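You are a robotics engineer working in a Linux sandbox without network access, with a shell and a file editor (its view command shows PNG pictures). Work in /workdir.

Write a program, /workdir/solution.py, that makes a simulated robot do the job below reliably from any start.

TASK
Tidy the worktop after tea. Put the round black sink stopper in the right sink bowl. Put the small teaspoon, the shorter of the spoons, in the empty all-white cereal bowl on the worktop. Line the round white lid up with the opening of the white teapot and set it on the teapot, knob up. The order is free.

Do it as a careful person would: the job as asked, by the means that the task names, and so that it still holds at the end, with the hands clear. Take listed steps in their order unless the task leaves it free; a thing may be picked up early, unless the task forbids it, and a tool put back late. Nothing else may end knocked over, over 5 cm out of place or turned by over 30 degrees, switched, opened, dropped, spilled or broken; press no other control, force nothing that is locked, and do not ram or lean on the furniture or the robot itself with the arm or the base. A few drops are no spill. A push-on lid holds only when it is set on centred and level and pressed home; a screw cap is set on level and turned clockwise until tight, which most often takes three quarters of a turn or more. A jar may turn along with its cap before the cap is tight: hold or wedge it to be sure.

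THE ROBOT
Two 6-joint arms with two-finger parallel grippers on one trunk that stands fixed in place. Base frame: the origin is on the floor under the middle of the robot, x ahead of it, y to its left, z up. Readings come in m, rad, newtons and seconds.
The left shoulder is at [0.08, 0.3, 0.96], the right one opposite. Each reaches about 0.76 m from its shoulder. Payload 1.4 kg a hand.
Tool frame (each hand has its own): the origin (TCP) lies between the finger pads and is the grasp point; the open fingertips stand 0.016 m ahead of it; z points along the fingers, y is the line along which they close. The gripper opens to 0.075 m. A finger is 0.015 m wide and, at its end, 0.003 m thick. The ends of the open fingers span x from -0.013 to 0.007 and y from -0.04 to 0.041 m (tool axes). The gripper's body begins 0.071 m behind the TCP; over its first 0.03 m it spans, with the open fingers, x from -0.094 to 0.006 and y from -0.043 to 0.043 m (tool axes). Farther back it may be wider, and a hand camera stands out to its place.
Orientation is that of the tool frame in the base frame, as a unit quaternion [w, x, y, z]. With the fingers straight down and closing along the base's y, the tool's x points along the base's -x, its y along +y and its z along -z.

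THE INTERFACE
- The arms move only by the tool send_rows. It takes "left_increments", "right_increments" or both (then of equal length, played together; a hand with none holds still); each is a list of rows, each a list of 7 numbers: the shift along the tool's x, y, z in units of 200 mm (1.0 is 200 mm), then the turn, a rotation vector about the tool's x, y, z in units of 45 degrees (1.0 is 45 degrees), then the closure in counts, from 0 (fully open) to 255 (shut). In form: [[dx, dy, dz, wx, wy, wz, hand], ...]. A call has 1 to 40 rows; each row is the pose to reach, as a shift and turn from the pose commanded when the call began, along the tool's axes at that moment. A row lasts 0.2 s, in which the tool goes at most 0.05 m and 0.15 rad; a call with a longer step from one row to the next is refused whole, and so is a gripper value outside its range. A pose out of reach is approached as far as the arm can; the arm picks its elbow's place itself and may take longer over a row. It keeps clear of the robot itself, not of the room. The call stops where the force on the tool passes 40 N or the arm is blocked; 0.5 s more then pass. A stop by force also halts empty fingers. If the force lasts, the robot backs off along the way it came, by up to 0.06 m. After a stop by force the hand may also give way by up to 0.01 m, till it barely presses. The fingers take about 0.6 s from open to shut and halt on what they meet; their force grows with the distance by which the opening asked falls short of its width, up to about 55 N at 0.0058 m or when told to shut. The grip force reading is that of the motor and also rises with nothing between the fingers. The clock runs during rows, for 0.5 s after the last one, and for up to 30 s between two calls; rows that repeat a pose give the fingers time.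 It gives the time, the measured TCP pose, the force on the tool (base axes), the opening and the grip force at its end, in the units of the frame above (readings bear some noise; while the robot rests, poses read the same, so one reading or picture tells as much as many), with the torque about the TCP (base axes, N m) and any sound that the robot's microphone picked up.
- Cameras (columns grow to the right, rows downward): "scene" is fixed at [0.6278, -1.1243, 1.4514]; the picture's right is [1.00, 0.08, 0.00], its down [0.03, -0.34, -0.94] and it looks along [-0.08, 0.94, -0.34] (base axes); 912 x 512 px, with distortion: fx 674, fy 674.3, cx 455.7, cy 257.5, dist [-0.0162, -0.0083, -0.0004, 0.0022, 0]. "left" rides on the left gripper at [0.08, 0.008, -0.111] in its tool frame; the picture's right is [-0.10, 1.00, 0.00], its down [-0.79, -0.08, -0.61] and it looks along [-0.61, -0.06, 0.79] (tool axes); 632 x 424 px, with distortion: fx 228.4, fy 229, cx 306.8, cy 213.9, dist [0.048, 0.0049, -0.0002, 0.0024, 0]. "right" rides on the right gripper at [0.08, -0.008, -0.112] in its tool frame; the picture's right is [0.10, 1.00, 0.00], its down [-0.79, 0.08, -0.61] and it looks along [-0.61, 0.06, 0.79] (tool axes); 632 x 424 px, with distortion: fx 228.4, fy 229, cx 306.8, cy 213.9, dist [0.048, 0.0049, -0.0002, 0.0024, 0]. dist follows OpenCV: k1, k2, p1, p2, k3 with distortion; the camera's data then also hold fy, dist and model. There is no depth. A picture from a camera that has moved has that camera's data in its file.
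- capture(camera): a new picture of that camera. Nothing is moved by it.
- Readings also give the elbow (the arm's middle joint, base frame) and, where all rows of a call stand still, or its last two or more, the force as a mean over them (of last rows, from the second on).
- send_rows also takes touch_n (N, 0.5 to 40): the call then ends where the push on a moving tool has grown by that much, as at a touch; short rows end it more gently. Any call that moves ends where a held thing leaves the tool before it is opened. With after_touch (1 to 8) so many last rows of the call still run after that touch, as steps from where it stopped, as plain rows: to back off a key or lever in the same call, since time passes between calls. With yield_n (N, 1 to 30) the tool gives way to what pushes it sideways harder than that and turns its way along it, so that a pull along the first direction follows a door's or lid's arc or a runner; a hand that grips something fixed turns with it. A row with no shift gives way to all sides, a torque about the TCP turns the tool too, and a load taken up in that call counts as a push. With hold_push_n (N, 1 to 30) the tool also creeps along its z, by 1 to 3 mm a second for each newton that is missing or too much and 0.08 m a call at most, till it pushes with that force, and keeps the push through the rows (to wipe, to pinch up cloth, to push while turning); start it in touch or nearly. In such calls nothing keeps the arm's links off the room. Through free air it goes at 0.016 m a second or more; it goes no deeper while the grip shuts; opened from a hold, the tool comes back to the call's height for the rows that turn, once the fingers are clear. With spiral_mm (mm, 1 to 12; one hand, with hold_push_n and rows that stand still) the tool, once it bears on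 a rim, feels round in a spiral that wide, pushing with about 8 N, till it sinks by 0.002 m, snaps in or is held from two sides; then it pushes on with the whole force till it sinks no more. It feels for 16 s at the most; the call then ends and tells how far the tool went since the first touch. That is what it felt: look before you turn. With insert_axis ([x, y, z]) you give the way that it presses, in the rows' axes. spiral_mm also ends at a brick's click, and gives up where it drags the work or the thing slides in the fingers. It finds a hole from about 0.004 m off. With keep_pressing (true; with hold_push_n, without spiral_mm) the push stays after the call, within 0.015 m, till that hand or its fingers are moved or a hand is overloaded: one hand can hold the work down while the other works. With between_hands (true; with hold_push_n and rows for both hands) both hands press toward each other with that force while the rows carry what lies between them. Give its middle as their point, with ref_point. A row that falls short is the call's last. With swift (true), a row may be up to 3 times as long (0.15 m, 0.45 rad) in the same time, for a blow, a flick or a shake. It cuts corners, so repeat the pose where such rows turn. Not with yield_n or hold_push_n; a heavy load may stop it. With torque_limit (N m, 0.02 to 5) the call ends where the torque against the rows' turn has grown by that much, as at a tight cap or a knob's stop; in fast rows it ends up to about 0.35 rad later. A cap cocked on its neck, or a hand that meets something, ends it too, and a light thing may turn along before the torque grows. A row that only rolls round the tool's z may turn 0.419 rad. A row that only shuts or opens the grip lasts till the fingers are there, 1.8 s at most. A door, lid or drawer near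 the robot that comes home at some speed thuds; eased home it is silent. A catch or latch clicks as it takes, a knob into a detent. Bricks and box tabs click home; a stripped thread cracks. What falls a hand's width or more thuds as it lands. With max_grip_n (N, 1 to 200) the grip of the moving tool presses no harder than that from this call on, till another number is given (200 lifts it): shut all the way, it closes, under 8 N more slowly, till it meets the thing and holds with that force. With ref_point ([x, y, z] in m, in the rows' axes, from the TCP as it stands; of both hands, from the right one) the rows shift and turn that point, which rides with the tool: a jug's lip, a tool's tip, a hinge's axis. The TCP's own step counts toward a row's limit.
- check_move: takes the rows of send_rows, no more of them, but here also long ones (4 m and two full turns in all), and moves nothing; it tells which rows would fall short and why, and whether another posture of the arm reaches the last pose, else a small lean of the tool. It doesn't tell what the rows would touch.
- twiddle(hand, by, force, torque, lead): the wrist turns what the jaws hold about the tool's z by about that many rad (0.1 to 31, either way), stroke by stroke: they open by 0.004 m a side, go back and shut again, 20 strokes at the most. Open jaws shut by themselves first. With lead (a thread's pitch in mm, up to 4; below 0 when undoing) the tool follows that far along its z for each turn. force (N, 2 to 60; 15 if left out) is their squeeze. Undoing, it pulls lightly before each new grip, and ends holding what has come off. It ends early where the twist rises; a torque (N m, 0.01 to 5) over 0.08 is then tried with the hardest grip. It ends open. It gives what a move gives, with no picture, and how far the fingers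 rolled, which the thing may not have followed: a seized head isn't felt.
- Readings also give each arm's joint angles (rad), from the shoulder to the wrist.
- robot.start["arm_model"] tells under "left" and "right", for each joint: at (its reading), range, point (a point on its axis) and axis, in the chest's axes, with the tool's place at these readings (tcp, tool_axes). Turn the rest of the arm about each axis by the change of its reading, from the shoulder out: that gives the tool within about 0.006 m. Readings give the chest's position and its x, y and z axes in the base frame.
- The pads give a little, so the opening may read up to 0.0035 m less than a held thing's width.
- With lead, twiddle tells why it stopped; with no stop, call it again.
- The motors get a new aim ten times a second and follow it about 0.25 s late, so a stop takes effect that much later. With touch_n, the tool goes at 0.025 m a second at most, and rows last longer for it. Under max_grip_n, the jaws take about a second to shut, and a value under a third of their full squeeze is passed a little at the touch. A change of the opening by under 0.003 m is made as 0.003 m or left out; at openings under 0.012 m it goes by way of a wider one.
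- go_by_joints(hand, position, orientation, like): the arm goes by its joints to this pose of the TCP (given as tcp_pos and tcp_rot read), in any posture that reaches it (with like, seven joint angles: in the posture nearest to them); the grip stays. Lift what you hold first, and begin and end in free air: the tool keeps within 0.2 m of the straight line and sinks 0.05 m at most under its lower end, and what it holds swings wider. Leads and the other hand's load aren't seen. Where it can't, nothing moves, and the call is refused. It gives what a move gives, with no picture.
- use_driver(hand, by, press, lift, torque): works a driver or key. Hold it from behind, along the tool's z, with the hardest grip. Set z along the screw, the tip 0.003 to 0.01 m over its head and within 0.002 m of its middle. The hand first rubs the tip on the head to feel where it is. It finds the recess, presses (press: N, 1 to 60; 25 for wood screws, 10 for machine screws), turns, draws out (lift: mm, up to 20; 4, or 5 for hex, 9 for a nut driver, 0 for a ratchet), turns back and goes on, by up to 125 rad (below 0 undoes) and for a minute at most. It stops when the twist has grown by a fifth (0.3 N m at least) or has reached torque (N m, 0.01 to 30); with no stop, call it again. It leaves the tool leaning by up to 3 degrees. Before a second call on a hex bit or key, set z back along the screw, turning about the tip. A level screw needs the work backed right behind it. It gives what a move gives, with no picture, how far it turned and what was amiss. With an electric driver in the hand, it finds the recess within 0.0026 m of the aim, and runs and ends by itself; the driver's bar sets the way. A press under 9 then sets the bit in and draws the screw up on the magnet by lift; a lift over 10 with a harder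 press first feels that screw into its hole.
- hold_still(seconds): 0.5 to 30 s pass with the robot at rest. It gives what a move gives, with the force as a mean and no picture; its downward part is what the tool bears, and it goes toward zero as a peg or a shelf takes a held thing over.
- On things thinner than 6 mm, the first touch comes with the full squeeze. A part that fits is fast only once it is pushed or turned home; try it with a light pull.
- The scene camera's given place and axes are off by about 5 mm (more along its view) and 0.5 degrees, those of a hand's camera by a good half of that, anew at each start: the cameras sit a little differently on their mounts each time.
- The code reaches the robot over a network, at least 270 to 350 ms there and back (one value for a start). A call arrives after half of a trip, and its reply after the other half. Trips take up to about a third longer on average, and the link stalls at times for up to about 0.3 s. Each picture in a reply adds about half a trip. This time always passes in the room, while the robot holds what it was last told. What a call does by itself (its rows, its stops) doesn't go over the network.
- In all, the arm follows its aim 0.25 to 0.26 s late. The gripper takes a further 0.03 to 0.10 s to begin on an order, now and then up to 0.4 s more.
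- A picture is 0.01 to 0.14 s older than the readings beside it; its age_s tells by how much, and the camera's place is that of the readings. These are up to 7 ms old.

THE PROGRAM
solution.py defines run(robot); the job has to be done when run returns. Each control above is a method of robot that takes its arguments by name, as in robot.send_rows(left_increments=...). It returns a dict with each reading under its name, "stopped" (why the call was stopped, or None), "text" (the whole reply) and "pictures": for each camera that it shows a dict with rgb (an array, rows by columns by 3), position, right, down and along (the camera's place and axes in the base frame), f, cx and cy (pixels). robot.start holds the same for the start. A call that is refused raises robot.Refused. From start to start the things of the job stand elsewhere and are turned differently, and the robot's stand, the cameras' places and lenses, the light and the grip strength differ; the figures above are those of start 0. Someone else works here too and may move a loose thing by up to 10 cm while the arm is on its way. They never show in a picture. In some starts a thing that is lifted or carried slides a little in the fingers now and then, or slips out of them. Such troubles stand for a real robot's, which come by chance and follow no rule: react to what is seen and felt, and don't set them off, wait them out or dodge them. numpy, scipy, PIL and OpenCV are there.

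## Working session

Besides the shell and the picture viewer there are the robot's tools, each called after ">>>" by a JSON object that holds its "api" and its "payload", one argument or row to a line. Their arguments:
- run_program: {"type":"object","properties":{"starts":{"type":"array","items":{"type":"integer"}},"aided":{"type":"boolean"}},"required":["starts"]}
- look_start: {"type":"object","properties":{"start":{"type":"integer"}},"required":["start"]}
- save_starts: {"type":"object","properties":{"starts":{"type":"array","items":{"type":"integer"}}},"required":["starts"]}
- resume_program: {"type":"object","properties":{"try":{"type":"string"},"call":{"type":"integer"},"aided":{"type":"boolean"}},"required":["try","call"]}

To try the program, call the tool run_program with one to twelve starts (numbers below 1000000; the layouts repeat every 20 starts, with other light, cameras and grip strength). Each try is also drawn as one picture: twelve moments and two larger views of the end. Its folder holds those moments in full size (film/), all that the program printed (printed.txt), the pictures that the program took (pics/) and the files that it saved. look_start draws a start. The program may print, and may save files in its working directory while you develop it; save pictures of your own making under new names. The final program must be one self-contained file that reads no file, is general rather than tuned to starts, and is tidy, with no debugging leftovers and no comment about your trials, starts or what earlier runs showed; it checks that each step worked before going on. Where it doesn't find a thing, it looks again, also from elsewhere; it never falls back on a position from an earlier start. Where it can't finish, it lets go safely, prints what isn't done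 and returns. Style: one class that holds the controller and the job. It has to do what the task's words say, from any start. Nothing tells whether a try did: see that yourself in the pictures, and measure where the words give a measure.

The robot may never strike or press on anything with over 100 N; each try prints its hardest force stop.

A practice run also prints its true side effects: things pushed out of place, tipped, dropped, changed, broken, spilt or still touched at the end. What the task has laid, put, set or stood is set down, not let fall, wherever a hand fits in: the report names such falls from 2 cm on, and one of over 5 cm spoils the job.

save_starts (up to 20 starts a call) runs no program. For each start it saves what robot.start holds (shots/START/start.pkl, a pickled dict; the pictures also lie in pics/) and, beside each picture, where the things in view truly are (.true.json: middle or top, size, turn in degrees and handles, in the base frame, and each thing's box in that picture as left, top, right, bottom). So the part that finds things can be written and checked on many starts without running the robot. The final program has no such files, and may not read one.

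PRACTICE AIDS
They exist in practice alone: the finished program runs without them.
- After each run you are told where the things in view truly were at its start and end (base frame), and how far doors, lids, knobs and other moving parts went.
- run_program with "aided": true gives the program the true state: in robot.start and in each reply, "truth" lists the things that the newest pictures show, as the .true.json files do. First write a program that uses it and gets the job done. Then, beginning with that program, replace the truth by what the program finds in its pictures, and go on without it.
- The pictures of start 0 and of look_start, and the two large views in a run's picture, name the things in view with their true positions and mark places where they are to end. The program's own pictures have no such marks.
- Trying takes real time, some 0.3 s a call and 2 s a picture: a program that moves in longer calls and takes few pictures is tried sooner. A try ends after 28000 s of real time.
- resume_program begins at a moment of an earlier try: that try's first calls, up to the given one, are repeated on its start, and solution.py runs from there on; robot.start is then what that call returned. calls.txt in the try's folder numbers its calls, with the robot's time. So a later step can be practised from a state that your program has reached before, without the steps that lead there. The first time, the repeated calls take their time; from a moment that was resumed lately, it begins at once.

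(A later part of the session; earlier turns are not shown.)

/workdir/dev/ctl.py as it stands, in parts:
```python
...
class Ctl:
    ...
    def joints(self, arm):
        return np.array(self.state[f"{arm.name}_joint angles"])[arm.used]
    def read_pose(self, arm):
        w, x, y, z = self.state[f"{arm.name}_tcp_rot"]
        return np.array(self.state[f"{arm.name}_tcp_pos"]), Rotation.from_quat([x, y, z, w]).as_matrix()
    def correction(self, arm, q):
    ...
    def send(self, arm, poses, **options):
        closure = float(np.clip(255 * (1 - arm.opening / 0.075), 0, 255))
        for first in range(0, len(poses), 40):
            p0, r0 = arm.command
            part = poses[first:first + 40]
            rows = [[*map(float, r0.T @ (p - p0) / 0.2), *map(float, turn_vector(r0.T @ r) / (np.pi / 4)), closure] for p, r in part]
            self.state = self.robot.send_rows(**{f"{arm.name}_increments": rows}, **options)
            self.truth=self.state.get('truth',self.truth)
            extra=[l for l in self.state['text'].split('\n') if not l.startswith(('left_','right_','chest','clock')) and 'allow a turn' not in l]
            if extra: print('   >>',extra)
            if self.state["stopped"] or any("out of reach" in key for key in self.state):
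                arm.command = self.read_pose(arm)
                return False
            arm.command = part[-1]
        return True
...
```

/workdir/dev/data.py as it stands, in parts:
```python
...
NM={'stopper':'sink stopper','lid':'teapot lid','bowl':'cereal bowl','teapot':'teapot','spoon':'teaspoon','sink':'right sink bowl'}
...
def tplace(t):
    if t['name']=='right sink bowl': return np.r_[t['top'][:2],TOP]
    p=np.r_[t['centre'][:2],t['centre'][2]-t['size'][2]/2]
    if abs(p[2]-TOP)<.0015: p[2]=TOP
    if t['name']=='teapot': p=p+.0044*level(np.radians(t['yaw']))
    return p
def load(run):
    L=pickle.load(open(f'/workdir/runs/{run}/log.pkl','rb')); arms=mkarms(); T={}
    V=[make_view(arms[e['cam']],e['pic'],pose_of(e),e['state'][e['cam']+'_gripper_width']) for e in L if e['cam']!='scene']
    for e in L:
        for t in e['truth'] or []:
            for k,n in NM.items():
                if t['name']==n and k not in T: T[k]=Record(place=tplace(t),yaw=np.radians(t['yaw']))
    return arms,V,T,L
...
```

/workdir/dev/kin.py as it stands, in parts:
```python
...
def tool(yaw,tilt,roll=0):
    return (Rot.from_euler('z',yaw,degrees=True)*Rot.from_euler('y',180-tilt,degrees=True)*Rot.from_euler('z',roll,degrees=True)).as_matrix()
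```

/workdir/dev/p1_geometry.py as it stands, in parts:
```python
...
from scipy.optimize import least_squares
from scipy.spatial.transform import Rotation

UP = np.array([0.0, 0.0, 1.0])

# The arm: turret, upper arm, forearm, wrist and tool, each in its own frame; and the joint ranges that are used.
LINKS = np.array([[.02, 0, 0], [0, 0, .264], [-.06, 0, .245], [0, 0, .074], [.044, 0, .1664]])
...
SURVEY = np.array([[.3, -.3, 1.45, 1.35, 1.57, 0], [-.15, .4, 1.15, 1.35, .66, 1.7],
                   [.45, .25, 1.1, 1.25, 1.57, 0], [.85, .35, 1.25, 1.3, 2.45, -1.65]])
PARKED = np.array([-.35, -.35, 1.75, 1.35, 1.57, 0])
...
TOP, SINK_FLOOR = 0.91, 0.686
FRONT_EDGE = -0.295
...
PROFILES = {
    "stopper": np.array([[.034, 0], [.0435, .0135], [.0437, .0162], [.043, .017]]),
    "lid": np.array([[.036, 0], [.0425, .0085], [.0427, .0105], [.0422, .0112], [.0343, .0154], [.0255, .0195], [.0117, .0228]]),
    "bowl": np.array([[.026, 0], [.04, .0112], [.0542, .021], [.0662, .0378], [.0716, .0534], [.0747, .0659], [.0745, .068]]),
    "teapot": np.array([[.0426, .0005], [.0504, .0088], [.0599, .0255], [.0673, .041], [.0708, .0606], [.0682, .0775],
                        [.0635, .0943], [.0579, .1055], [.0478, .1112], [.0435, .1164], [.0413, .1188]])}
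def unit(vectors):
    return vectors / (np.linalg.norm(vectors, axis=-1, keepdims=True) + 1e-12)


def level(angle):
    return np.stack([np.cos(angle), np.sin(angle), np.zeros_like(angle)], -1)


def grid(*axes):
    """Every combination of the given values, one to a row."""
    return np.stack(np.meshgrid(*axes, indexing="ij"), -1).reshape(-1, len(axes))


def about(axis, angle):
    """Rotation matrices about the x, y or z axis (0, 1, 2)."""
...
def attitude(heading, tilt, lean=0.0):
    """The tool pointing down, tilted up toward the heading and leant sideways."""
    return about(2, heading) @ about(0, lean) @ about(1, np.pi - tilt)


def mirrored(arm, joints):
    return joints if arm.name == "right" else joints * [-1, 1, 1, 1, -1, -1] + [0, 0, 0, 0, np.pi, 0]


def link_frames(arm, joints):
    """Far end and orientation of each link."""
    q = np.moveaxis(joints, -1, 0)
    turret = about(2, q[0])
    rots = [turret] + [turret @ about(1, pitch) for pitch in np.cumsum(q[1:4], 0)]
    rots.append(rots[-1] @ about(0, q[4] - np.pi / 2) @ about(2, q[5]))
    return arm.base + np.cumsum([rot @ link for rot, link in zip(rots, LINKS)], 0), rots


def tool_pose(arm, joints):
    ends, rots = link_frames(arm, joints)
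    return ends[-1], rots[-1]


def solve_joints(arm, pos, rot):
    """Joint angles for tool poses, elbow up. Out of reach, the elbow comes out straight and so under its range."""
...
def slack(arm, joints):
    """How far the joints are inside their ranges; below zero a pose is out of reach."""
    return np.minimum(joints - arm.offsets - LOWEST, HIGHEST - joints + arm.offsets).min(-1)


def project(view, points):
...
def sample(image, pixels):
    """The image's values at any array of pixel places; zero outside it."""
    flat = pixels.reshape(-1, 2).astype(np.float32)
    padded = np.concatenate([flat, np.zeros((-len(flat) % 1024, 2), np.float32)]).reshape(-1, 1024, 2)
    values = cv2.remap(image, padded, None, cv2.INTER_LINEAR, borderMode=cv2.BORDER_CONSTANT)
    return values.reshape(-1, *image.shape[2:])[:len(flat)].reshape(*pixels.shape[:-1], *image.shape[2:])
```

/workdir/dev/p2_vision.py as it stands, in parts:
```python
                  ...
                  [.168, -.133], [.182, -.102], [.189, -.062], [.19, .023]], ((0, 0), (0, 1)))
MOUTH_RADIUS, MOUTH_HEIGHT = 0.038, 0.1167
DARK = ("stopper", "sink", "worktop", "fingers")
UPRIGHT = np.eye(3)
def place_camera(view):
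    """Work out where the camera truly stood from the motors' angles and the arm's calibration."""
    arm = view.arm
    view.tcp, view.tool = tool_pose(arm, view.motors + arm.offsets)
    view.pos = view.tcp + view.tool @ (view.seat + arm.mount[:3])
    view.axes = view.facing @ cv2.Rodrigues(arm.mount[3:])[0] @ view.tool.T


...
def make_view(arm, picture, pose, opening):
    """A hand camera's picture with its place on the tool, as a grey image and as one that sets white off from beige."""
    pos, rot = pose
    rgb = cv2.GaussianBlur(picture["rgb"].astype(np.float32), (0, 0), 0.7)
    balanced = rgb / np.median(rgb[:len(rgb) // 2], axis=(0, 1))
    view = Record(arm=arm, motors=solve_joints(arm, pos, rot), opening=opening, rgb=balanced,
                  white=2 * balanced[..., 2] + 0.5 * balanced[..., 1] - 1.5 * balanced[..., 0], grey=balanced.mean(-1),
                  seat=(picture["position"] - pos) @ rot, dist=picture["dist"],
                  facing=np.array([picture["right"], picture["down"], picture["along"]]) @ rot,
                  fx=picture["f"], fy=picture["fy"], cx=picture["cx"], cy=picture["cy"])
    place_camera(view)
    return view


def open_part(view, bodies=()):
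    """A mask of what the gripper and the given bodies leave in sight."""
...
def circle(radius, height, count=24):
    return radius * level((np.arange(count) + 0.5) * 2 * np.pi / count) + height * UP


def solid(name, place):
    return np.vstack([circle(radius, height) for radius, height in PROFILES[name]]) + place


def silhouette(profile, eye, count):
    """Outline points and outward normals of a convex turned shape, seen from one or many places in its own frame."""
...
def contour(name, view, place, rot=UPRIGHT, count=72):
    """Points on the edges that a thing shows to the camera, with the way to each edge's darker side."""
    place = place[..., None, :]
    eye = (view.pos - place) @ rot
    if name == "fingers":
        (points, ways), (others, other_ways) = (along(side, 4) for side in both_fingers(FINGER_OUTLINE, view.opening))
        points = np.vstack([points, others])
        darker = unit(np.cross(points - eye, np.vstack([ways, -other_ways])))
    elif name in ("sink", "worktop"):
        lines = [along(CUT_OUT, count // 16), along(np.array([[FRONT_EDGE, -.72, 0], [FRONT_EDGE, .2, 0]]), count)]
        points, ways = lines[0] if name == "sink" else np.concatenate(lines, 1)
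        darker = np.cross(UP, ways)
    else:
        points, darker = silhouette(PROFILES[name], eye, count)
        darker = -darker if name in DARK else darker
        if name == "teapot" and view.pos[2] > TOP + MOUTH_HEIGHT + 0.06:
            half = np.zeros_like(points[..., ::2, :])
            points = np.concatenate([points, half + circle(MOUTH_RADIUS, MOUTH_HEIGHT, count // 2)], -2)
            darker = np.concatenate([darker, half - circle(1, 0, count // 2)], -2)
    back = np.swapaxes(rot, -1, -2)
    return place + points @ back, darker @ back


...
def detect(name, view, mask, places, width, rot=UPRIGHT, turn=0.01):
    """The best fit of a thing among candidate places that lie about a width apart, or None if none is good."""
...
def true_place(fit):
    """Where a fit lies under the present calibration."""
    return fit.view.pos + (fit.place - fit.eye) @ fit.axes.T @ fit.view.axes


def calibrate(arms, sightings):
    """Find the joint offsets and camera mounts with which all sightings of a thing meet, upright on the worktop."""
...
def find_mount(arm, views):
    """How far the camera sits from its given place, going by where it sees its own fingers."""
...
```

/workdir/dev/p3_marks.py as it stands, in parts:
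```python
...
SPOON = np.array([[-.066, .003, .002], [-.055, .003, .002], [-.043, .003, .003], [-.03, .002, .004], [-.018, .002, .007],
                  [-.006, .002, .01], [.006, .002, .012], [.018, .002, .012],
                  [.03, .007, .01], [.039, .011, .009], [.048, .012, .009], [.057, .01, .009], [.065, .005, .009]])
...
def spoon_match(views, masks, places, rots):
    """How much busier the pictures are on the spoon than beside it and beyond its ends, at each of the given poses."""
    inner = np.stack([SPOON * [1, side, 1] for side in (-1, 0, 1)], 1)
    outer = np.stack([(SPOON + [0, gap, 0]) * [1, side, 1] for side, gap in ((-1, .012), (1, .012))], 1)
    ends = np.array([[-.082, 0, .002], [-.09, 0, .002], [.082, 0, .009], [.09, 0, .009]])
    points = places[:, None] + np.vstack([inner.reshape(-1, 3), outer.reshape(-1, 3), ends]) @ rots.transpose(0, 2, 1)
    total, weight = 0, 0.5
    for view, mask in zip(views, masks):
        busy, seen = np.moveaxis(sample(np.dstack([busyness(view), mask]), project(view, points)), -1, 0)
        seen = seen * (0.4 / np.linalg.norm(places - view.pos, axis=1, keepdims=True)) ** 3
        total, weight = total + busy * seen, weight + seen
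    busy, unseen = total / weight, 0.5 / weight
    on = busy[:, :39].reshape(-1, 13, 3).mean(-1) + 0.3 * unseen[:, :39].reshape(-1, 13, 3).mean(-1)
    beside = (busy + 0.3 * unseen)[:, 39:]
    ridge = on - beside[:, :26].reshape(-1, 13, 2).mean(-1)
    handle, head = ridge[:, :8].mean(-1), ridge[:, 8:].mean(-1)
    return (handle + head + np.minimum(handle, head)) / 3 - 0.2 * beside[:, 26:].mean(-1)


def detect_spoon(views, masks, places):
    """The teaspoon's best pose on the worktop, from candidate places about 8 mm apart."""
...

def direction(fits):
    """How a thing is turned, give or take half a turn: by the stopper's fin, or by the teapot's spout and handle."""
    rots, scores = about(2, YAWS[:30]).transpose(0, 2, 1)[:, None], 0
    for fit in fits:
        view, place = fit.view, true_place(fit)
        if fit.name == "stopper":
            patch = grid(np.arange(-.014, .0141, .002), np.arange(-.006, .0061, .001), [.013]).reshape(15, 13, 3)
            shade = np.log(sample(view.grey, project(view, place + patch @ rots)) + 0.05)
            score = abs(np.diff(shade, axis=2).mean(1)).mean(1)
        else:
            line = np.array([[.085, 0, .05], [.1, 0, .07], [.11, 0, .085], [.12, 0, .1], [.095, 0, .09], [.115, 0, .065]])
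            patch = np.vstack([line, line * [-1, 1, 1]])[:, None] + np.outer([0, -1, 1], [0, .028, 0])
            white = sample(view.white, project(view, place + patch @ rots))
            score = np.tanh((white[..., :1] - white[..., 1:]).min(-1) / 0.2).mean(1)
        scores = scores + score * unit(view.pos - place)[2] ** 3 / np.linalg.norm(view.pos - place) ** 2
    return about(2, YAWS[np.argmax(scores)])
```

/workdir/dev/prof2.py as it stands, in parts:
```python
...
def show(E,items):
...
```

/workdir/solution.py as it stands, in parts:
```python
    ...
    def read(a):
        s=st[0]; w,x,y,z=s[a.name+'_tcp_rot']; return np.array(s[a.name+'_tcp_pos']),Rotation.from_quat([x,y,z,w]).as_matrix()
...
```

```bash
cd /workdir/dev; export OMP_NUM_THREADS=1; cat > p4_room.py <<'E'
from p3_marks import *

# Things as rings round upright axes: distance along the thing, height, radius of the ring and of its tube.
BODIES = {
    "stopper": np.array([[0, .009, .036, .008], [0, .008, .02, .008], [0, .008, 0, .008]]),
    "lid": np.array([[0, .008, .035, .008], [0, .011, .02, .011], [0, .012, 0, .012], [0, .032, 0, .009]]),
    "bowl": np.array([[0, height + .002, radius - .001, .003] for radius, height in [(0, 0), (.013, 0), *PROFILES["bowl"][:-1]]]),
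    "teapot": np.array([[0, .058, .022, .05], [0, .092, .034, .028]] + [[side * reach, height, 0, size] for side in (-1, 1)
                       for reach, height, size in ((.085, .045, .025), (.105, .075, .022), (.122, .103, .014))]),
    "spoon": np.array([[a, height, 0, width + .002] for a, width, height in SPOON[::2]])}
# Where the fingers take each thing: how far along it, the height of the lowest fingertip corner, how far from the
# TCP, the opening to come with, the widths that show a good hold, and the tool's attitudes to try, in degrees.
GRIPS = {
    "stopper": Record(ahead=0, height=.003, depth=.016, opening=.024, widths=(.0007, .006), tilt=10,
                      attitudes=grid([-15, 0, 15, 165, 180, 195], np.arange(-15, 36, 10), [-12, 0, 12])),
    "spoon": Record(ahead=-.003, height=0, depth=.008, opening=.026, widths=(.0007, .008), tilt=15,
                    attitudes=grid([-12, 0, 12, 168, 180, 192], np.arange(-25, 56, 10), [-24, -12, 0, 12, 24])),
    "lid": Record(ahead=0, height=.026, depth=.006, opening=.05, widths=(.014, .022), tilt=82,
                  attitudes=grid(np.arange(0, 360, 10), [10, 25, 40, 55, 66, 74, 78, 82, 86], [0]))}
LID_SEAT = 0.11


def rings(name, place, rot):
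    """A thing's rings as middle, radius and tube radius."""
    body = BODIES[name]
    return np.c_[place + (body[:, :2] @ rot.T[::2]), body[:, 2:]]


def balls_of(name, place, rot):
    """A thing as balls: centre and radius."""
    around = np.vstack([circle(radius, height, 10 if radius else 1) + [ahead, 0, 0] for ahead, height, radius, _ in BODIES[name]])
    return np.c_[place + around @ rot.T, np.repeat(BODIES[name][:, 3], np.where(BODIES[name][:, 2] > 0, 10, 1))]


def hull(arm, joints, opening, load=None):
    """Balls that wrap the arm and what it holds: their centres for each set of joint angles, and their radii."""
    ends, rots = link_frames(arm, joints)
    rows = [(link, np.linspace(first, last, count)) for link, first, last, count in ARM_HULL]
    rows += [(link, (np.linspace(first, last, count) + [0, opening / 2, 0, 0]) * [1, side, 1, 1])
             for link, first, last, count in FINGER_HULL for side in (-1, 1)]
    rows += [(4, balls_of(load.name, load.place, load.rot))] if load else []
    centres = [ends[link][..., None, :] + balls[:, :3] @ np.swapaxes(rots[link], -1, -2) for link, balls in rows]
    return np.concatenate(centres, -2), np.concatenate([balls[:, 3] for _, balls in rows])


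def box_distance(points, low, high):
    beyond = np.maximum(low - points, points - high)
    return np.linalg.norm(np.maximum(beyond, 0), axis=-1) + np.minimum(beyond.max(-1), 0)


def room_distance(points, sink):
    """How far points are from the worktop, the sink's walls and floor, and the fixtures."""
    points = points - sink * [1, 1, 0]
    height = points[..., 2]
    inside = 0.1 - box_distance(points[..., :2], [-.086, -.085], [.09, .073]) - 0.24 * np.maximum(TOP - height, 0)
    basin = np.minimum(np.hypot(inside, np.maximum(height - TOP, 0)), height - SINK_FLOOR)
    distance = np.where(inside > 0, basin, box_distance(points, [FRONT_EDGE, -2, 0], [1, 2, TOP]))
    return np.min([distance] + [box_distance(points, low, high) for low, high in FIXTURES], 0)


def ring_distance(points, obstacles):
    distance = np.ones(points.shape[:-1])
    for x, y, z, radius, tube in obstacles:
        distance = np.minimum(distance, np.hypot(np.hypot(points[..., 0] - x, points[..., 1] - y) - radius, points[..., 2] - z) - tube)
    return distance


def grasps(name, thing):
    """Tool poses that take a thing, and how awkward each is."""
    grip = GRIPS[name]
    heading, tilt, lean = np.radians(grip.attitudes).T
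    rot = attitude(heading, tilt, lean)
    pos = np.array([grip.ahead, 0, 0]) - grip.depth * rot[..., 2]
    pos[:, 2] = grip.height - (rot[:, 2] @ grid([-.006, .006], [-.008, .008], [.016]).T).min(-1)
    skew = 0 if name == "lid" else abs(np.sin(heading))
    return Record(pos=thing.place + pos @ thing.rot.T, rot=thing.rot @ rot,
                  cost=skew + 4 * lean ** 2 + (3 if name == "lid" else 0.5) * (tilt - np.radians(grip.tilt)) ** 2)


def sink_berths(sink):
    """Poses for the stopper on the flat floor of the sink, and the heights above them that the way down passes."""
    x, y, turn, tilt, lean = grid([-.085, -.065, -.045], [-.05, 0, .05], np.arange(0, 6.2, np.pi / 12), [-.12, 0, .12], [-.12, 0, .12]).T
    lift = 0.034 * np.hypot(tilt, lean)
    return Record(place=sink * [1, 1, 0] + np.c_[x, y, SINK_FLOOR + lift], rot=about(1, tilt) @ about(0, lean) @ about(2, turn),
                  cost=2 * np.hypot(tilt, lean) + 2 * abs(y) + 4 * abs(x + .085), heights=[0, .06, .13, .2, .27])


def bowl_berths(bowl):
    """Poses for the spoon with its head down in the bowl and its handle on the rim."""
    turn, slope, roll = grid(np.arange(0, 6.2, np.pi / 12), np.radians([20, 27, 33, 40]), np.radians([-30, -15, 0, 15, 30])).T
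    rot = about(2, turn) @ about(1, slope) @ about(0, roll)
    rim = bowl - 0.072 * level(turn) + 0.072 * UP
    return Record(place=rim + rot[..., 0] * (0.138 * np.cos(slope) - 0.066)[:, None], rot=rot,
                  cost=4 * (slope - np.radians(33)) ** 2 + roll ** 2, heights=[0, .03, .07])


def teapot_berths(teapot):
    turn = np.radians(np.arange(0, 360, 4))
    return Record(place=np.tile(teapot + LID_SEAT * UP, (len(turn), 1)), rot=about(2, turn), cost=0 * turn, heights=[0, .02, .04])
E
cat > t13.py <<'E'
from data import *
from p4_room import *
import json
def layout(s):
    T={}
    for c in('scene','left','right'):
        for t in json.load(open(f'/workdir/shots/{s}/pics/000_{c}.true.json'))['things']:
            for k,n in NM.items():
                if t['name']==n: T[k]=Record(place=tplace(t),rot=about(2,np.radians(t['yaw']+(90 if k=='stopper' else 0))))
            if t['name']=='dishwasher power button': T['btn']=t['centre']
            if t['name']=='dirty mug' and t['centre'][1]>T.get('mug',[0,-9])[1]: T['mug']=t['centre']
    return T
if __name__=='__main__':
  for s in range(20):
    T=layout(s); print(s,[k for k in NM if k not in T],T.get('btn'),T.get('mug'),T['sink'].place if 'sink' in T else None)
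E
python t13.py
```

```text
0 ['sink'] [0.399, -0.163, 0.771] [0.53, -0.518, 0.957] None
1 ['sink'] [0.349, -0.213, 0.771] [0.48, -0.568, 0.957] None
2 ['sink'] [0.399, -0.263, 0.771] [0.53, -0.618, 0.957] None
3 ['sink'] [0.349, -0.213, 0.771] [0.48, -0.568, 0.957] None
4 ['sink'] [0.399, -0.163, 0.771] [0.53, -0.518, 0.957] None
5 ['sink'] [0.399, -0.163, 0.771] [0.53, -0.518, 0.957] None
6 ['sink'] [0.449, -0.213, 0.771] [0.58, -0.568, 0.957] None
7 [] [0.399, -0.163, 0.771] [0.53, -0.518, 0.957] [0.675 0.277 0.91 ]
8 ['sink'] [0.399, -0.163, 0.771] [0.53, -0.518, 0.957] None
9 ['sink'] [0.349, -0.263, 0.771] [0.48, -0.618, 0.957] None
10 ['sink'] None [0.53, -0.568, 0.957] None
11 ['sink'] None [0.53, -0.568, 0.957] None
12 [] [0.349, -0.113, 0.771] [0.48, -0.468, 0.957] [0.625 0.327 0.91 ]
13 ['sink'] [0.399, -0.163, 0.771] [0.53, -0.518, 0.957] None
14 ['sink'] [0.399, -0.163, 0.771] [0.53, -0.518, 0.957] None
15 ['sink'] None [0.53, -0.568, 0.957] None
16 ['sink'] [0.349, -0.163, 0.771] [0.48, -0.518, 0.957] None
17 ['sink'] [0.449, -0.213, 0.771] [0.58, -0.568, 0.957] None
18 [] [0.399, -0.263, 0.771] [0.53, -0.618, 0.957] [0.675 0.177 0.91 ]
19 ['sink'] [0.399, -0.163, 0.771] [0.53, -0.518, 0.957] None
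```

```bash
cd /workdir/dev; export OMP_NUM_THREADS=1; python - <<'E'
s=open('p1_geometry.py').read()
s=s.replace("from scipy.spatial.transform import Rotation\n","from scipy.sparse.csgraph import dijkstra\nfrom scipy.spatial.transform import Rotation\n")
s=s.replace("UP = np.array([0.0, 0.0, 1.0])\n","UP = np.array([0.0, 0.0, 1.0])\nOPEN = 0.075\n")
open('p1_geometry.py','w').write(s)
s=open('p2_vision.py').read()
s=s.replace('''DARK = ("stopper", "sink", "worktop", "fingers")''','''DARK = ("stopper", "sink", "worktop", "fingers", "underside")''')
s=s.replace('''    else:
        points, darker = silhouette(PROFILES[name], eye, count)
        darker = -darker if name in DARK else darker
''','''    elif name == "underside":
        points, darker = silhouette(PROFILES["lid"][1:], eye, count)
        points, darker = np.concatenate([points, 0 * points + circle(SKIRT_RADIUS, 0, count)], -2), -np.concatenate([darker, 0 * darker + circle(1, 0, count)], -2)
    else:
        points, darker = silhouette(PROFILES[name], eye, count)
        darker = -darker if name in DARK else darker
''')
s=s.replace("MOUTH_RADIUS, MOUTH_HEIGHT = 0.038, 0.1167","MOUTH_RADIUS, MOUTH_HEIGHT, SKIRT_RADIUS = 0.038, 0.1167, 0.0355")
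open('p2_vision.py','w').write(s)
E
cat > p5_job.py <<'E'
from p4_room import *

STEEPNESS = {"stopper": 0.85, "spoon": 0.8, "lid": 0.65, "bowl": 0.6, "teapot": 0.3}


def around(place, span, step):
    steps = np.arange(-span, span + 1e-6, step)
    return place + grid(steps, steps, [0])


def agreed(fits):
    """The strongest group of sightings that lie close together."""
    places = np.array([true_place(fit) for fit in fits]).reshape(-1, 3)
    near = np.linalg.norm(places[:, None] - places, axis=-1) < 0.07
    votes = near @ np.array([fit.worth for fit in fits]) ** 3
    return [fit for fit, close in zip(fits, near[votes.argmax()]) if close] if fits else []


def first_sightings(view):
    """What an uncalibrated picture seems to show."""
    fits, bodies, heights = [], [], TOP + np.array([-.025, 0, .025])
    for name in ("teapot", "bowl", "lid", "stopper", "sink"):
        x, y = ((.55, .8), (.1, .42)) if name == "sink" else ((.3, .84), (-.46, .45))
        fit = detect(name, view, open_part(view, bodies), grid(np.arange(*x, .01), np.arange(*y, .01), heights), .008, turn=.05)
        if fit and (name != "teapot" or fit.quality > 0.5):
            fit.key = name
            fits.append(fit)
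            bodies += [solid(name, fit.place)] if name in PROFILES else []
    return fits


class Tidier:
    """The controller of the two arms, and the job."""

    def __init__(self, robot):
        self.robot, self.reading = robot, dict(robot.start)
        self.random = np.random.default_rng(0)
        self.sink, self.things = None, {}
        self.arms = [Record(name=name, base=np.array([.06, y, .96]), offsets=np.zeros(6), mount=np.zeros(6),
                            opening=OPEN, load=None, anchored=True, parked=False) for name, y in (("right", -.3), ("left", .3))]
        for arm in self.arms:
            arm.aim = self.joints(arm)

    # Moving

    def read_pose(self, arm):
        w, x, y, z = self.reading[f"{arm.name}_tcp_rot"]
        return np.array(self.reading[f"{arm.name}_tcp_pos"]), Rotation.from_quat([x, y, z, w]).as_matrix()

    def joints(self, arm):
        return solve_joints(arm, *self.read_pose(arm)) + arm.offsets

    def pose(self, arm):
        return tool_pose(arm, self.joints(arm))

    def width(self, arm):
        return self.reading[f"{arm.name}_gripper_width"]

    def play(self, arm, path):
        """Send the arm through joint angles, one set to a row."""
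        arm.parked = False
        for part in np.array_split(path - arm.offsets, (len(path) + 19) // 20):
            (pos, rot), (places, rots) = tool_pose(arm, arm.aim), tool_pose(arm, part)
            rows = np.c_[(places - pos) @ rot / 0.2, Rotation.from_matrix(rot.T @ rots).as_rotvec() / (np.pi / 4),
                         np.full(len(part), 255 * (1 - arm.opening / OPEN))]
            reply = self.robot.send_rows(**{f"{arm.name}_increments": rows.tolist()})
            self.reading.update(reply)
            arm.aim = part[-1]
            trouble = reply["stopped"] or next((key for key in reply if "out of reach" in key), None)
            if trouble:
                arm.aim, arm.anchored = self.joints(arm) - arm.offsets, False
                raise RuntimeError(trouble)

    def anchor(self, arm):
        """After a move that ended early, make the commanded pose known again by commanding it outright."""
        pose = {"position": self.reading[f"{arm.name}_tcp_pos"], "orientation": self.reading[f"{arm.name}_tcp_rot"]}
        aim = self.joints(arm) - arm.offsets
        self.reading.update(self.robot.go_by_joints(hand=arm.name, like=self.reading[f"{arm.name}_joint angles"], **pose))
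        arm.aim, arm.anchored = aim, True

    def follow(self, arm, stations, pace=1.0):
        """Go through joint angles by straight stretches, at an even pace."""
        stations = np.vstack([arm.aim + arm.offsets, stations])
        dense = np.vstack([np.linspace(first, last, 30) for first, last in zip(stations, stations[1:])])
        pos, rot = tool_pose(arm, dense)
        steps = np.max([np.linalg.norm(np.diff(pos, axis=0), axis=1) / 0.03, np.linalg.norm(np.diff(rot, axis=0), axis=(1, 2)) / 0.16,
                        abs(np.diff(dense, axis=0)).max(1) / 0.1], 0)
        effort = np.r_[0, np.cumsum(steps + 1e-9)]
        marks = np.linspace(0, effort[-1], int(effort[-1] / pace) + 2)[1:]
        self.play(arm, np.transpose([np.interp(marks, effort, column) for column in dense.T]))

    def rise(self, arm, height, pace=0.4):
        """Go straight up or down, as far as the arm reaches."""
        pos, rot = self.pose(arm)
        stations = solve_joints(arm, pos + np.linspace(0, height, 12)[:, None] * UP, rot)
        self.follow(arm, stations[:1 + np.cumprod(slack(arm, stations[1:]) > -0.05).sum()], pace)

    def nudge(self, arm, joints):
        """One small step that makes up for how far the joints trail their command."""
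        self.play(arm, (joints + np.clip(arm.aim + arm.offsets - self.joints(arm), -0.04, 0.04))[None])

    def settle(self, arm, pos, rot):
        """Bring the tool exactly to a pose close by, in free air."""
        goal = solve_joints(arm, pos, rot)
        for _ in range(8):
            left = self.pose(arm)[0] - pos
            if np.linalg.norm(left * [1, 1, 0.4]) < 0.0008:
                return
            now = self.joints(arm)
            self.nudge(arm, now + (goal - now) * min(1, 0.015 / np.linalg.norm(left), 0.06 / abs(goal - now).max()))

    def lower(self, arm, pos, rot):
        """Creep straight down to a pose, stopping early on what is in the way. Gives the height that is left."""
        stalls = 0
        for _ in range(30):
            left = self.pose(arm)[0][2] - pos[2]
            if left < 0.0008 or stalls == 2:
                break
            step = min(left, 0.003 if left < 0.012 else 0.006)
            self.nudge(arm, solve_joints(arm, pos + (left - step) * UP, rot))
            stalls = stalls + 1 if left - (self.pose(arm)[0][2] - pos[2]) < 0.2 * step else 0
        return self.pose(arm)[0][2] - pos[2]

    def grip(self, arm, opening):
        arm.opening = opening
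        self.play(arm, np.tile(arm.aim + arm.offsets, (2, 1)))

    # Planning

    def clearance(self, arm, joints, handled=None):
        """The gap between the arm and everything else. With a thing to be handled, the fingertips may come close."""
        centres, radii = hull(arm, joints, GRIPS[handled].opening) if handled else hull(arm, joints, arm.opening, arm.load)
        other = self.arms[arm is self.arms[0]]
        other_centres, other_radii = hull(other, self.joints(other), other.opening)
        obstacles = [np.c_[other_centres, 0 * other_radii, other_radii + 0.025][::4]]
        obstacles += [rings(name, thing.place, thing.rot) for name, thing in self.things.items() if name != handled]
        room = room_distance(centres, self.sink)
        if handled:
            room += np.maximum(0.034 - np.linalg.norm(centres - tool_pose(arm, joints)[0][..., None, :], axis=-1), 0)
        room[..., 14:] = np.minimum(room, box_distance(centres, [-1, -1, 0], [.13, 1, 1.02]))[..., 14:]
        return (np.minimum(room, ring_distance(centres, np.vstack(obstacles))) - radii).min(-1)

    def freedom(self, arm, name, pos, rot, heights):
        """From 0 to 1, how freely the arm stands at each tool pose and straight above it; under 0 where it can't."""
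        joints = solve_joints(arm, pos + np.array(heights)[:, None, None] * UP, rot)
        free = np.minimum((slack(arm, joints).min(0) - 0.02) / 0.15, 1)
        good = free > 0
        free[good] = np.minimum(free[good], (self.clearance(arm, joints[:, good], name).min(0) - 0.004) / 0.016)
        return np.where(free > 0, np.sqrt(abs(free)), -np.inf)

    def choose_berth(self, arm, load, berths):
        """The best tool pose for setting down a load, and its merit."""
        rot = berths.rot @ load.rot.T
        pos = berths.place - rot @ load.place
        merit = 2 * self.freedom(arm, load.name, pos, rot, berths.heights) - berths.cost
        best = merit.argmax()
        return Record(pos=pos[best], rot=rot[best], merit=merit[best])

    def choose_grasp(self, name, berths):
        """The best arm and tool pose for taking a thing so that it can be set down at one of the berths, or None."""
        thing, options, best = self.things[name], [], None
        ways = grasps(name, thing)
        for arm in self.arms:
            detour = np.linalg.norm(solve_joints(arm, ways.pos, ways.rot) - self.joints(arm), axis=1)
            merit = 2 * self.freedom(arm, name, ways.pos, ways.rot, [0, .025, .05]) - ways.cost - 0.1 * detour
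            options += [Record(arm=arm, pos=pos, rot=rot, merit=own) for pos, rot, own in zip(ways.pos, ways.rot, merit) if own > -np.inf]
        for option in sorted(options, key=lambda option: -option.merit):
            if best and option.merit + 1.9 < best.merit:
                break
            option.merit += self.choose_berth(option.arm, held(name, thing, option.pos, option.rot), berths).merit
            if option.merit > (best.merit if best else -np.inf):
                best = option
        return best

    def route(self, arm, goal):
        """Stations of a way to the given joint angles that keeps clear of everything."""
        ends = np.array([arm.aim + arm.offsets, goal])
        tight = self.clearance(arm, ends) - 0.003
        for margin in (0.03, 0.018, 0.008):
            nodes = ends[0] + self.random.choice([0, 0, .3, .5, .7, 1, 1], (600, 1)) * (ends[1] - ends[0])
            nodes += self.random.normal(size=nodes.shape) * self.random.uniform(0.05, 0.45, (len(nodes), 1))
            nodes = nodes[slack(arm, nodes) > 0]
            nodes = np.vstack([ends, nodes[self.clearance(arm, nodes) > margin][:120]])
            lengths = np.linalg.norm((nodes[:, None] - nodes) * [2, 2, 1.5, 1, .7, .5], axis=-1) + 0.1
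            cleared = set()
            for _ in range(400):
                before, way = dijkstra(lengths, indices=1, return_predecessors=True)[1], [0]
                while before[way[-1]] >= 0:
                    way.append(before[way[-1]])
                if len(way) == 1:
                    break
                for i, j in set(zip(way, way[1:])) - cleared:
                    path = np.linspace(nodes[i], nodes[j], int(lengths[i, j] / 0.04) + 2)
                    needed = np.minimum(margin, (tight + 0.05 * np.linalg.norm(path[:, None] - ends, axis=-1)).min(1))
                    if (self.clearance(arm, path) < needed).any():
                        lengths[i, j] = lengths[j, i] = np.inf
                        break
                    cleared.add((i, j))
                else:
                    return nodes[way[1:]]
        raise RuntimeError("there is no clear way for the arm")

    def travel(self, arm, goal):
        """Take the arm to the given joint angles, with the other arm out of the way."""
        other = self.arms[arm is self.arms[0]]
        if not other.parked:
            self.park(other)
        for station in self.route(arm, goal):
            self.follow(arm, station, 0.7 if arm.load else 1)

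    def park(self, arm):
        for station in self.route(arm, mirrored(arm, PARKED) + arm.offsets):
            self.follow(arm, station)
        arm.parked = True

    # Looking

    def picture(self, arm):
        reply = self.robot.capture(camera=arm.name)
        self.reading.update(reply)
        arm.view = make_view(arm, reply["pictures"][arm.name], self.read_pose(arm), self.width(arm))
        return arm.view

    def sight(self, view, name, place):
        """The mask of a picture in which a thing near a place may show: free of the gripper, its load and nearer things."""
        nearer = [solid(other, thing.place) for other, thing in self.things.items() if other != name and other in PROFILES
                  and (place is None or np.linalg.norm(thing.place - view.pos) < np.linalg.norm(place - view.pos))]
        load = view.arm.load
        if load:
            balls = balls_of(load.name, load.place, load.rot)
            nearer.append(view.tcp + (balls[:, None, :3] + balls[:, None, 3:] * np.r_[np.eye(3), -np.eye(3)]).reshape(-1, 3) @ view.tool.T)
        return open_part(view, nearer)

    def worktop(self, name):
        """The places on the worktop where a thing could be."""
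        places = self.sink + grid(np.arange(FRONT_EDGE + .015, .17, .008), np.arange(-.74, .25, .008), [0])
        places = places[abs(room_distance(places + 0.03 * UP, self.sink) - 0.03) < 0.001]
        others = [rings(other, thing.place, thing.rot) for other, thing in self.things.items() if other not in (name, "spoon")]
        return places[ring_distance(places + 0.03 * UP, np.vstack(others + [np.empty((0, 5))])) > 0.025]

    def survey(self):
        """Look round with both hands, find the sink and the things, and calibrate the arms on them."""
        for arm in self.arms:
            pos = self.pose(arm)[0]
            if pos[2] < 1:
                self.follow(arm, solve_joints(arm, np.array([pos[0] - 0.02, pos[1], 1]), attitude(0, 0.1)))
        views, sightings = [], []
        for swing in (0, 0.1, -0.1):
            for arm in self.arms:
                for joints in SURVEY + swing * np.array([1, 0, 0, 1, 1, 1]):
                    self.follow(arm, mirrored(arm, joints))
                    views.append(self.picture(arm))
                self.follow(arm, mirrored(arm, PARKED))
                arm.parked = True
                find_mount(arm, [view for view in views if view.arm is arm])
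            for view in views[-2 * len(SURVEY):]:
                place_camera(view)
                sightings += first_sightings(view)
            groups = {}
            for name in ("sink", "teapot", "bowl", "lid", "stopper"):
                group = agreed([fit for fit in sightings if fit.key == name and all(
                    np.linalg.norm((fit.place - others[0].place)[:2]) > (0.13 if key == "sink" else 0.06) for key, others in groups.items())])
                if len(group) > 1:
                    groups[name] = sorted(group, key=lambda fit: -fit.worth)
            if "sink" in groups and len(groups) > 3:
                break
        else:
            raise RuntimeError("the sink and the things on the worktop were not found")
        places = calibrate(self.arms, sum(groups.values(), []))
        for span, step in ((0.03, 0.006), (0.012, 0.004)):
            self.things = {name: Record(place=place, rot=UPRIGHT) for name, place in places.items() if name != "sink"}
            sightings = []
            for view in views:
                for name, place in places.items():
                    mask = self.sight(view, name, None if name == "sink" else place)
                    fit = detect("worktop" if name == "sink" else name, view, mask, around(place, span, step), step, turn=0.02)
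                    if fit:
                        fit.key = name
                        sightings.append(fit)
            places.update(calibrate(self.arms, sightings))
        self.sink = places.pop("sink")
        for name, place in places.items():
            self.things[name] = Record(place=place, rot=direction(name, [fit for fit in sightings if fit.key == name]))
        spoon = detect_spoon(views, [self.sight(view, "spoon", None) for view in views], self.worktop("spoon"))
        if spoon.quality > 0.25:
            self.things["spoon"] = spoon

    def viewpoint(self, arm, name, thing, near):
        """Joint angles, not far from the given ones, at which the hand's camera has a thing in full sight from close by."""
        joints = near + self.random.normal(size=(8000, 6)) * self.random.uniform(0.05, 0.6, (8000, 1)) * [.5, .7, .7, 1, 1, 1]
        joints = joints[slack(arm, joints) > 0.03]
        pos, rot = tool_pose(arm, joints)
        view = Record(**{**vars(arm.view), "opening": self.width(arm)})
        balls = balls_of(name, thing.place, thing.rot)
        outline = balls[:, :3] + (balls[:, 3:] + 0.006) * unit(balls[:, :3] - balls[:, :3].mean(0))
        mask = self.sight(view, name, view.pos)
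        seen = sample(mask, project(view, view.tcp + (outline - pos[:, None]) @ rot @ view.tool.T)).mean(1)
        ray = pos + rot @ view.seat - thing.place - balls[:, 2].max() * UP + TOP * UP
        cost = (np.linalg.norm(joints - near, axis=1) + 5 * (1 - seen) + 10 * np.maximum(np.linalg.norm(ray, axis=1) - 0.2, 0)
                + 8 * np.maximum(STEEPNESS[name] - unit(ray)[:, 2], 0))
        joints = joints[np.argsort(cost)[:1000]]
        return joints[np.argmax(self.clearance(arm, joints) > 0.03)]

    def spot(self, name, view, mask, places, step):
        """A thing's pose from one picture, or None."""
        if name == "spoon":
            spoon = detect_spoon([view], [mask], places)
            return spoon if spoon.quality > 0.3 else None
        fit = detect(name, view, mask, places, step)
        if fit and abs(fit.place[2] - TOP) < 0.015:
            ray = unit(fit.place - view.pos)
            return Record(place=fit.place + 0.5 * ray * ray[2] * (TOP - fit.place[2]), rot=direction(name, [fit]), quality=fit.quality)

    def look(self, arm, wanted):
        """Take a picture, place the wanted thing anew and note any other that has moved. Tells whether the wanted one shows."""
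        view, seen = self.picture(arm), False
        for name in dict.fromkeys([*self.things, wanted]):
            thing = self.things.get(name)
            mask = self.sight(view, name, thing and thing.place)
            if name != wanted and (name == "spoon" or np.linalg.norm(thing.place - view.pos) > 0.45
                                   or sample(mask, project(view, solid(name, thing.place))).mean() < 0.8):
                continue
            found = thing and self.spot(name, view, mask, around(thing.place, 0.02, 0.005), 0.005)
            if not found:
                found = self.spot(name, view, self.sight(view, name, None), self.worktop(name), 0.007)
                found = found if found and (name == "spoon" or found.quality > 0.55) else None
            if found and (name == wanted or np.linalg.norm(found.place - thing.place) > 0.02):
                self.things[name] = found
                seen = seen or name == wanted
        return seen

    def find(self, name, arm=None, near=None):
        """Look at a thing from close by. Where it isn't there, look for it from other places."""
        misses = 0 if name in self.things else 2
        for _ in range(12):
            thing = self.things[name] if misses < 2 else Record(place=self.random.choice(self.worktop(name)), rot=UPRIGHT)
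            if arm is None or (misses and not arm.load):
                arm, near = self.arms[int(thing.place[1] > 0)], None
            start = mirrored(arm, self.random.choice(SURVEY)) if near is None or misses else near
            self.travel(arm, self.viewpoint(arm, name, thing, start))
            misses = 0 if self.look(arm, name) else misses + 1
            if not misses and np.linalg.norm(self.things[name].place - thing.place) < 0.02:
                return
        raise RuntimeError(f"the {name} was not found")

    # Handling

    def holding(self, arm, name):
        low, high = GRIPS[name].widths
        return low < self.width(arm) < high

    def take(self, name, berths):
        """Pick a thing up so that it can be set down at one of the berths. Gives the arm that holds it."""
        grasp = self.choose_grasp(name, berths)
        for _ in range(4):
            if not grasp:
                raise RuntimeError(f"the {name} is out of reach")
            planned = grasp
            self.find(name, grasp.arm, solve_joints(grasp.arm, grasp.pos + 0.05 * UP, grasp.rot))
            grasp = self.choose_grasp(name, berths)
            if grasp and grasp.arm is planned.arm and np.linalg.norm(grasp.pos - planned.pos) < 0.03:
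                break
        arm, pos, rot = grasp.arm, grasp.pos, grasp.rot
        self.grip(arm, GRIPS[name].opening)
        self.travel(arm, solve_joints(arm, pos + 0.04 * UP, rot))
        self.settle(arm, pos + 0.025 * UP, rot)
        if self.lower(arm, pos, rot) > 0.008:
            raise RuntimeError(f"the fingers met something above the {name}")
        self.grip(arm, 0)
        if not self.holding(arm, name):
            raise RuntimeError(f"the fingers missed the {name}")
        arm.load = held(name, self.things.pop(name), *self.pose(arm))
        arm.load.place[1] = 0
        self.rise(arm, 0.05, 0.25)
        if not self.holding(arm, name):
            raise RuntimeError(f"the {name} slipped out of the fingers")
        return arm

    def berth(self, arm, berths):
        berth = self.choose_berth(arm, arm.load, berths)
        if berth.merit == -np.inf:
            raise RuntimeError(f"the place for the {arm.load.name} is out of reach")
        return berth

    def let_go(self, arm, height):
        """Open the fingers and draw the hand straight up."""
        load, (pos, rot) = arm.load, self.pose(arm)
        self.grip(arm, GRIPS[load.name].opening)
        arm.load = None
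        self.rise(arm, height)
        self.grip(arm, OPEN)
        return Record(place=pos + rot @ load.place, rot=rot @ load.rot)

    def put(self, arm, berths):
        """Set the load down at the best of the berths. Gives its pose there."""
        berth = self.berth(arm, berths)
        self.travel(arm, solve_joints(arm, berth.pos + berths.heights[-1] * UP, berth.rot))
        self.rise(arm, berth.pos[2] + 0.03 - self.pose(arm)[0][2])
        self.settle(arm, berth.pos + 0.02 * UP, berth.rot)
        self.lower(arm, berth.pos, berth.rot)
        return self.let_go(arm, berths.heights[-1])

    def aim_at(self, arm, name, berths_of):
        """With the load in hand, look at the thing that is to take it."""
        berth = self.berth(arm, berths_of(self.things[name].place))
        self.find(name, arm, solve_joints(arm, berth.pos + 0.07 * UP, berth.rot))

    # The job

    def stow_stopper(self):
        berths = sink_berths(self.sink)
        arm = self.take("stopper", berths)
        self.picture(arm)
        self.put(arm, berths)
        self.picture(arm)

    def stow_spoon(self):
        arm = self.take("spoon", bowl_berths(self.things["bowl"].place))
        self.aim_at(arm, "bowl", bowl_berths)
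        self.put(arm, bowl_berths(self.things["bowl"].place))
        self.picture(arm)

    def fit_lid(self):
        arm = self.take("lid", teapot_berths(self.things["teapot"].place))
        self.aim_at(arm, "teapot", teapot_berths)
        berth = self.berth(arm, teapot_berths(self.things["teapot"].place))
        self.travel(arm, solve_joints(arm, berth.pos + 0.04 * UP, berth.rot))
        self.settle(arm, berth.pos + 0.025 * UP, berth.rot)
        self.picture(arm)
        self.lower(arm, berth.pos - 0.002 * UP, berth.rot)
        self.picture(arm)
        self.let_go(arm, 0.04)
        self.picture(arm)

    def run(self):
        self.survey()
        for step in (self.stow_stopper, self.stow_spoon, self.fit_lid):
            step()
        for arm in self.arms:
            self.park(arm)


def run(robot):
    Tidier(robot).run()
E
python - <<'E'
s=open('p4_room.py').read()
s=s.replace('''def sink_berths(sink):''','''def held(name, thing, pos, rot):
    """A thing's pose in the frame of a tool that takes it."""
    return Record(name=name, place=(thing.place - pos) @ rot, rot=rot.T @ thing.rot)


def sink_berths(sink):''')
open('p4_room.py','w').write(s)
s=open('p3_marks.py').read()
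s=s.replace("def direction(fits):","def direction(name, fits):").replace('if fit.name == "stopper":','if name == "stopper":').replace('''    for fit in fits:
        view, place''','''    for fit in fits if name in ("stopper", "teapot") else []:
        view, place''')
open('p3_marks.py','w').write(s)
E
cat > t14.py <<'E'
from t13 import *
from p5_job import *
class Fake:
    def __init__(s):
        s.start={}
        for n,y in(('right',-.3),('left',.3)):
            a=Record(name=n,base=np.array([.06,y,.96])); p,r=tool_pose(a,mirrored(a,PARKED)); x,y,z,w=Rotation.from_matrix(r).as_quat()
            s.start.update({n+'_tcp_pos':p,n+'_tcp_rot':[w,x,y,z],n+'_gripper_width':.075})
def world(s):
    T=layout(s); J=Tidier(Fake()); J.sink=np.array([T['mug'][0]+.145,T['mug'][1]+.795,TOP]); J.things={k:T[k] for k in('stopper','spoon','lid','bowl','teapot')}; return J
def att(r):
    z=r[:,2]; y=r[:,1]; lean=np.degrees(np.arcsin(y[2])); head=np.degrees(np.arctan2(-y[0],y[1])); f=level(np.radians(head)); return f'h{head:.0f} t{np.degrees(np.arctan2(z@f,-z[2])):.0f} l{lean:.0f}'
def plan(J,verbose=True):
    out=[]
    for n,b in(('stopper',lambda:sink_berths(J.sink)),('spoon',lambda:bowl_berths(J.things['bowl'].place)),('lid',lambda:teapot_berths(J.things['teapot'].place))):
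        t0=time.time(); g=J.choose_grasp(n,b()); th=J.things.pop(n)
        if g:
            p=J.choose_berth(g.arm,held(n,th,g.pos,g.rot),b()); out.append(f'{n[:3]} {g.arm.name[0]} {g.merit:.1f} [{att(g.rot)} > {att(p.rot)}] {time.time()-t0:.0f}s')
        else: out.append(f'{n[:3]} NONE {time.time()-t0:.0f}s')
    return out
if __name__=='__main__':
    for s in range(20): print(s,' | '.join(plan(world(s))),flush=True)
E
python t14.py
```

```text
0 sto l 2.0 [h-22 t36 l-12 > h76 t31 l-20] 3s | spo r 2.5 [h95 t36 l-12 > h7 t65 l9] 0s | lid r 3.6 [h44 t82 l0 > h42 t82 l0] 0s
1 sto l 3.5 [h-41 t25 l12 > h-90 t25 l12] 2s | spo r 3.3 [h45 t55 l0 > h0 t35 l0] 0s | lid r 3.6 [h-24 t74 l0 > h32 t74 l0] 0s
2 sto NONE 2s | spo r 2.7 [h-82 t36 l12 > h1 t62 l5] 0s | lid r 3.6 [h47 t78 l0 > h30 t78 l0] 0s
3 sto l 3.4 [h-95 t25 l12 > h-90 t25 l12] 2s | spo r 3.7 [h67 t25 l0 > h-45 t58 l0] 0s | lid r 3.6 [h27 t78 l0 > h24 t78 l0] 0s
4 sto l 2.0 [h18 t36 l-12 > h76 t31 l-20] 3s | spo r 3.5 [h-53 t35 l0 > h-15 t62 l0] 0s | lid r 3.5 [h32 t82 l0 > h34 t82 l0] 0s
5 sto l 2.0 [h1 t36 l-12 > h76 t31 l-20] 3s | spo r 2.7 [h3 t55 l0 > h-38 t39 l18] 0s | lid r 3.5 [h51 t82 l0 > h32 t82 l0] 0s
6 sto NONE 0s | spo r 2.8 [h94 t36 l-12 > h-9 t59 l8] 0s | lid NONE 0s
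7 sto l 1.9 [h11 t36 l-12 > h76 t31 l-20] 3s | spo r 3.8 [h35 t25 l0 > h-0 t58 l0] 0s | lid l 3.6 [h-46 t78 l0 > h-24 t78 l0] 0s
8 sto l 2.1 [h44 t-5 l-12 > h92 t-13 l-19] 2s | spo r 3.4 [h88 t25 l-12 > h-13 t58 l3] 0s | lid r 3.5 [h29 t82 l0 > h28 t82 l0] 0s
9 sto l 3.4 [h-82 t36 l12 > h-90 t36 l12] 2s | spo r 3.8 [h14 t25 l0 > h-45 t58 l0] 0s | lid r 3.6 [h-21 t78 l0 > h66 t78 l0] 0s
10 sto l 2.0 [h-73 t36 l12 > h-90 t37 l19] 2s | spo r 3.8 [h61 t25 l0 > h-30 t58 l0] 0s | lid r 3.5 [h29 t86 l0 > h26 t86 l0] 0s
11 sto l 2.0 [h99 t-5 l-12 > h92 t-13 l-19] 2s | spo r 3.8 [h21 t25 l0 > h-15 t58 l0] 0s | lid r 3.6 [h34 t78 l0 > h24 t78 l0] 0s
12 sto l 3.3 [h-85 t25 l12 > h-75 t25 l12] 2s | spo r 3.8 [h59 t25 l0 > h-30 t58 l0] 0s | lid l 3.6 [h25 t74 l0 > h-52 t74 l0] 0s
13 sto l 1.9 [h25 t36 l-12 > h76 t31 l-20] 3s | spo r 1.5 [h-7 t56 l-12 > h58 t40 l-29] 0s | lid r 3.5 [h47 t82 l0 > h28 t82 l0] 0s
14 sto l 2.1 [h95 t-5 l-12 > h92 t-13 l-19] 2s | spo r 2.9 [h117 t15 l-12 > h13 t47 l-4] 0s | lid r 3.6 [h38 t78 l0 > h22 t78 l0] 0s
15 sto l 2.0 [h-84 t36 l12 > h-90 t37 l19] 2s | spo r 3.8 [h29 t25 l0 > h-45 t58 l0] 0s | lid r 3.6 [h-27 t78 l0 > h36 t78 l0] 0s
16 sto l 3.4 [h-84 t25 l12 > h-75 t25 l12] 2s | spo r 3.7 [h79 t25 l0 > h-45 t58 l0] 0s | lid r 3.3 [h2 t66 l0 > h28 t66 l0] 0s
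17 sto NONE 0s | spo r 2.9 [h-79 t36 l12 > h9 t59 l-8] 0s | lid r 3.6 [h54 t78 l0 > h34 t78 l0] 0s
18 sto NONE 2s | spo r 3.2 [h102 t25 l-12 > h-17 t57 l-4] 0s | lid r 3.6 [h47 t78 l0 > h42 t78 l0] 0s
19 sto l 2.1 [h54 t-5 l-12 > h92 t-13 l-19] 2s | spo r 3.0 [h-8 t45 l0 > h-0 t65 l0] 0s | lid l 3.6 [h-29 t78 l0 > h-32 t78 l0] 0s
```

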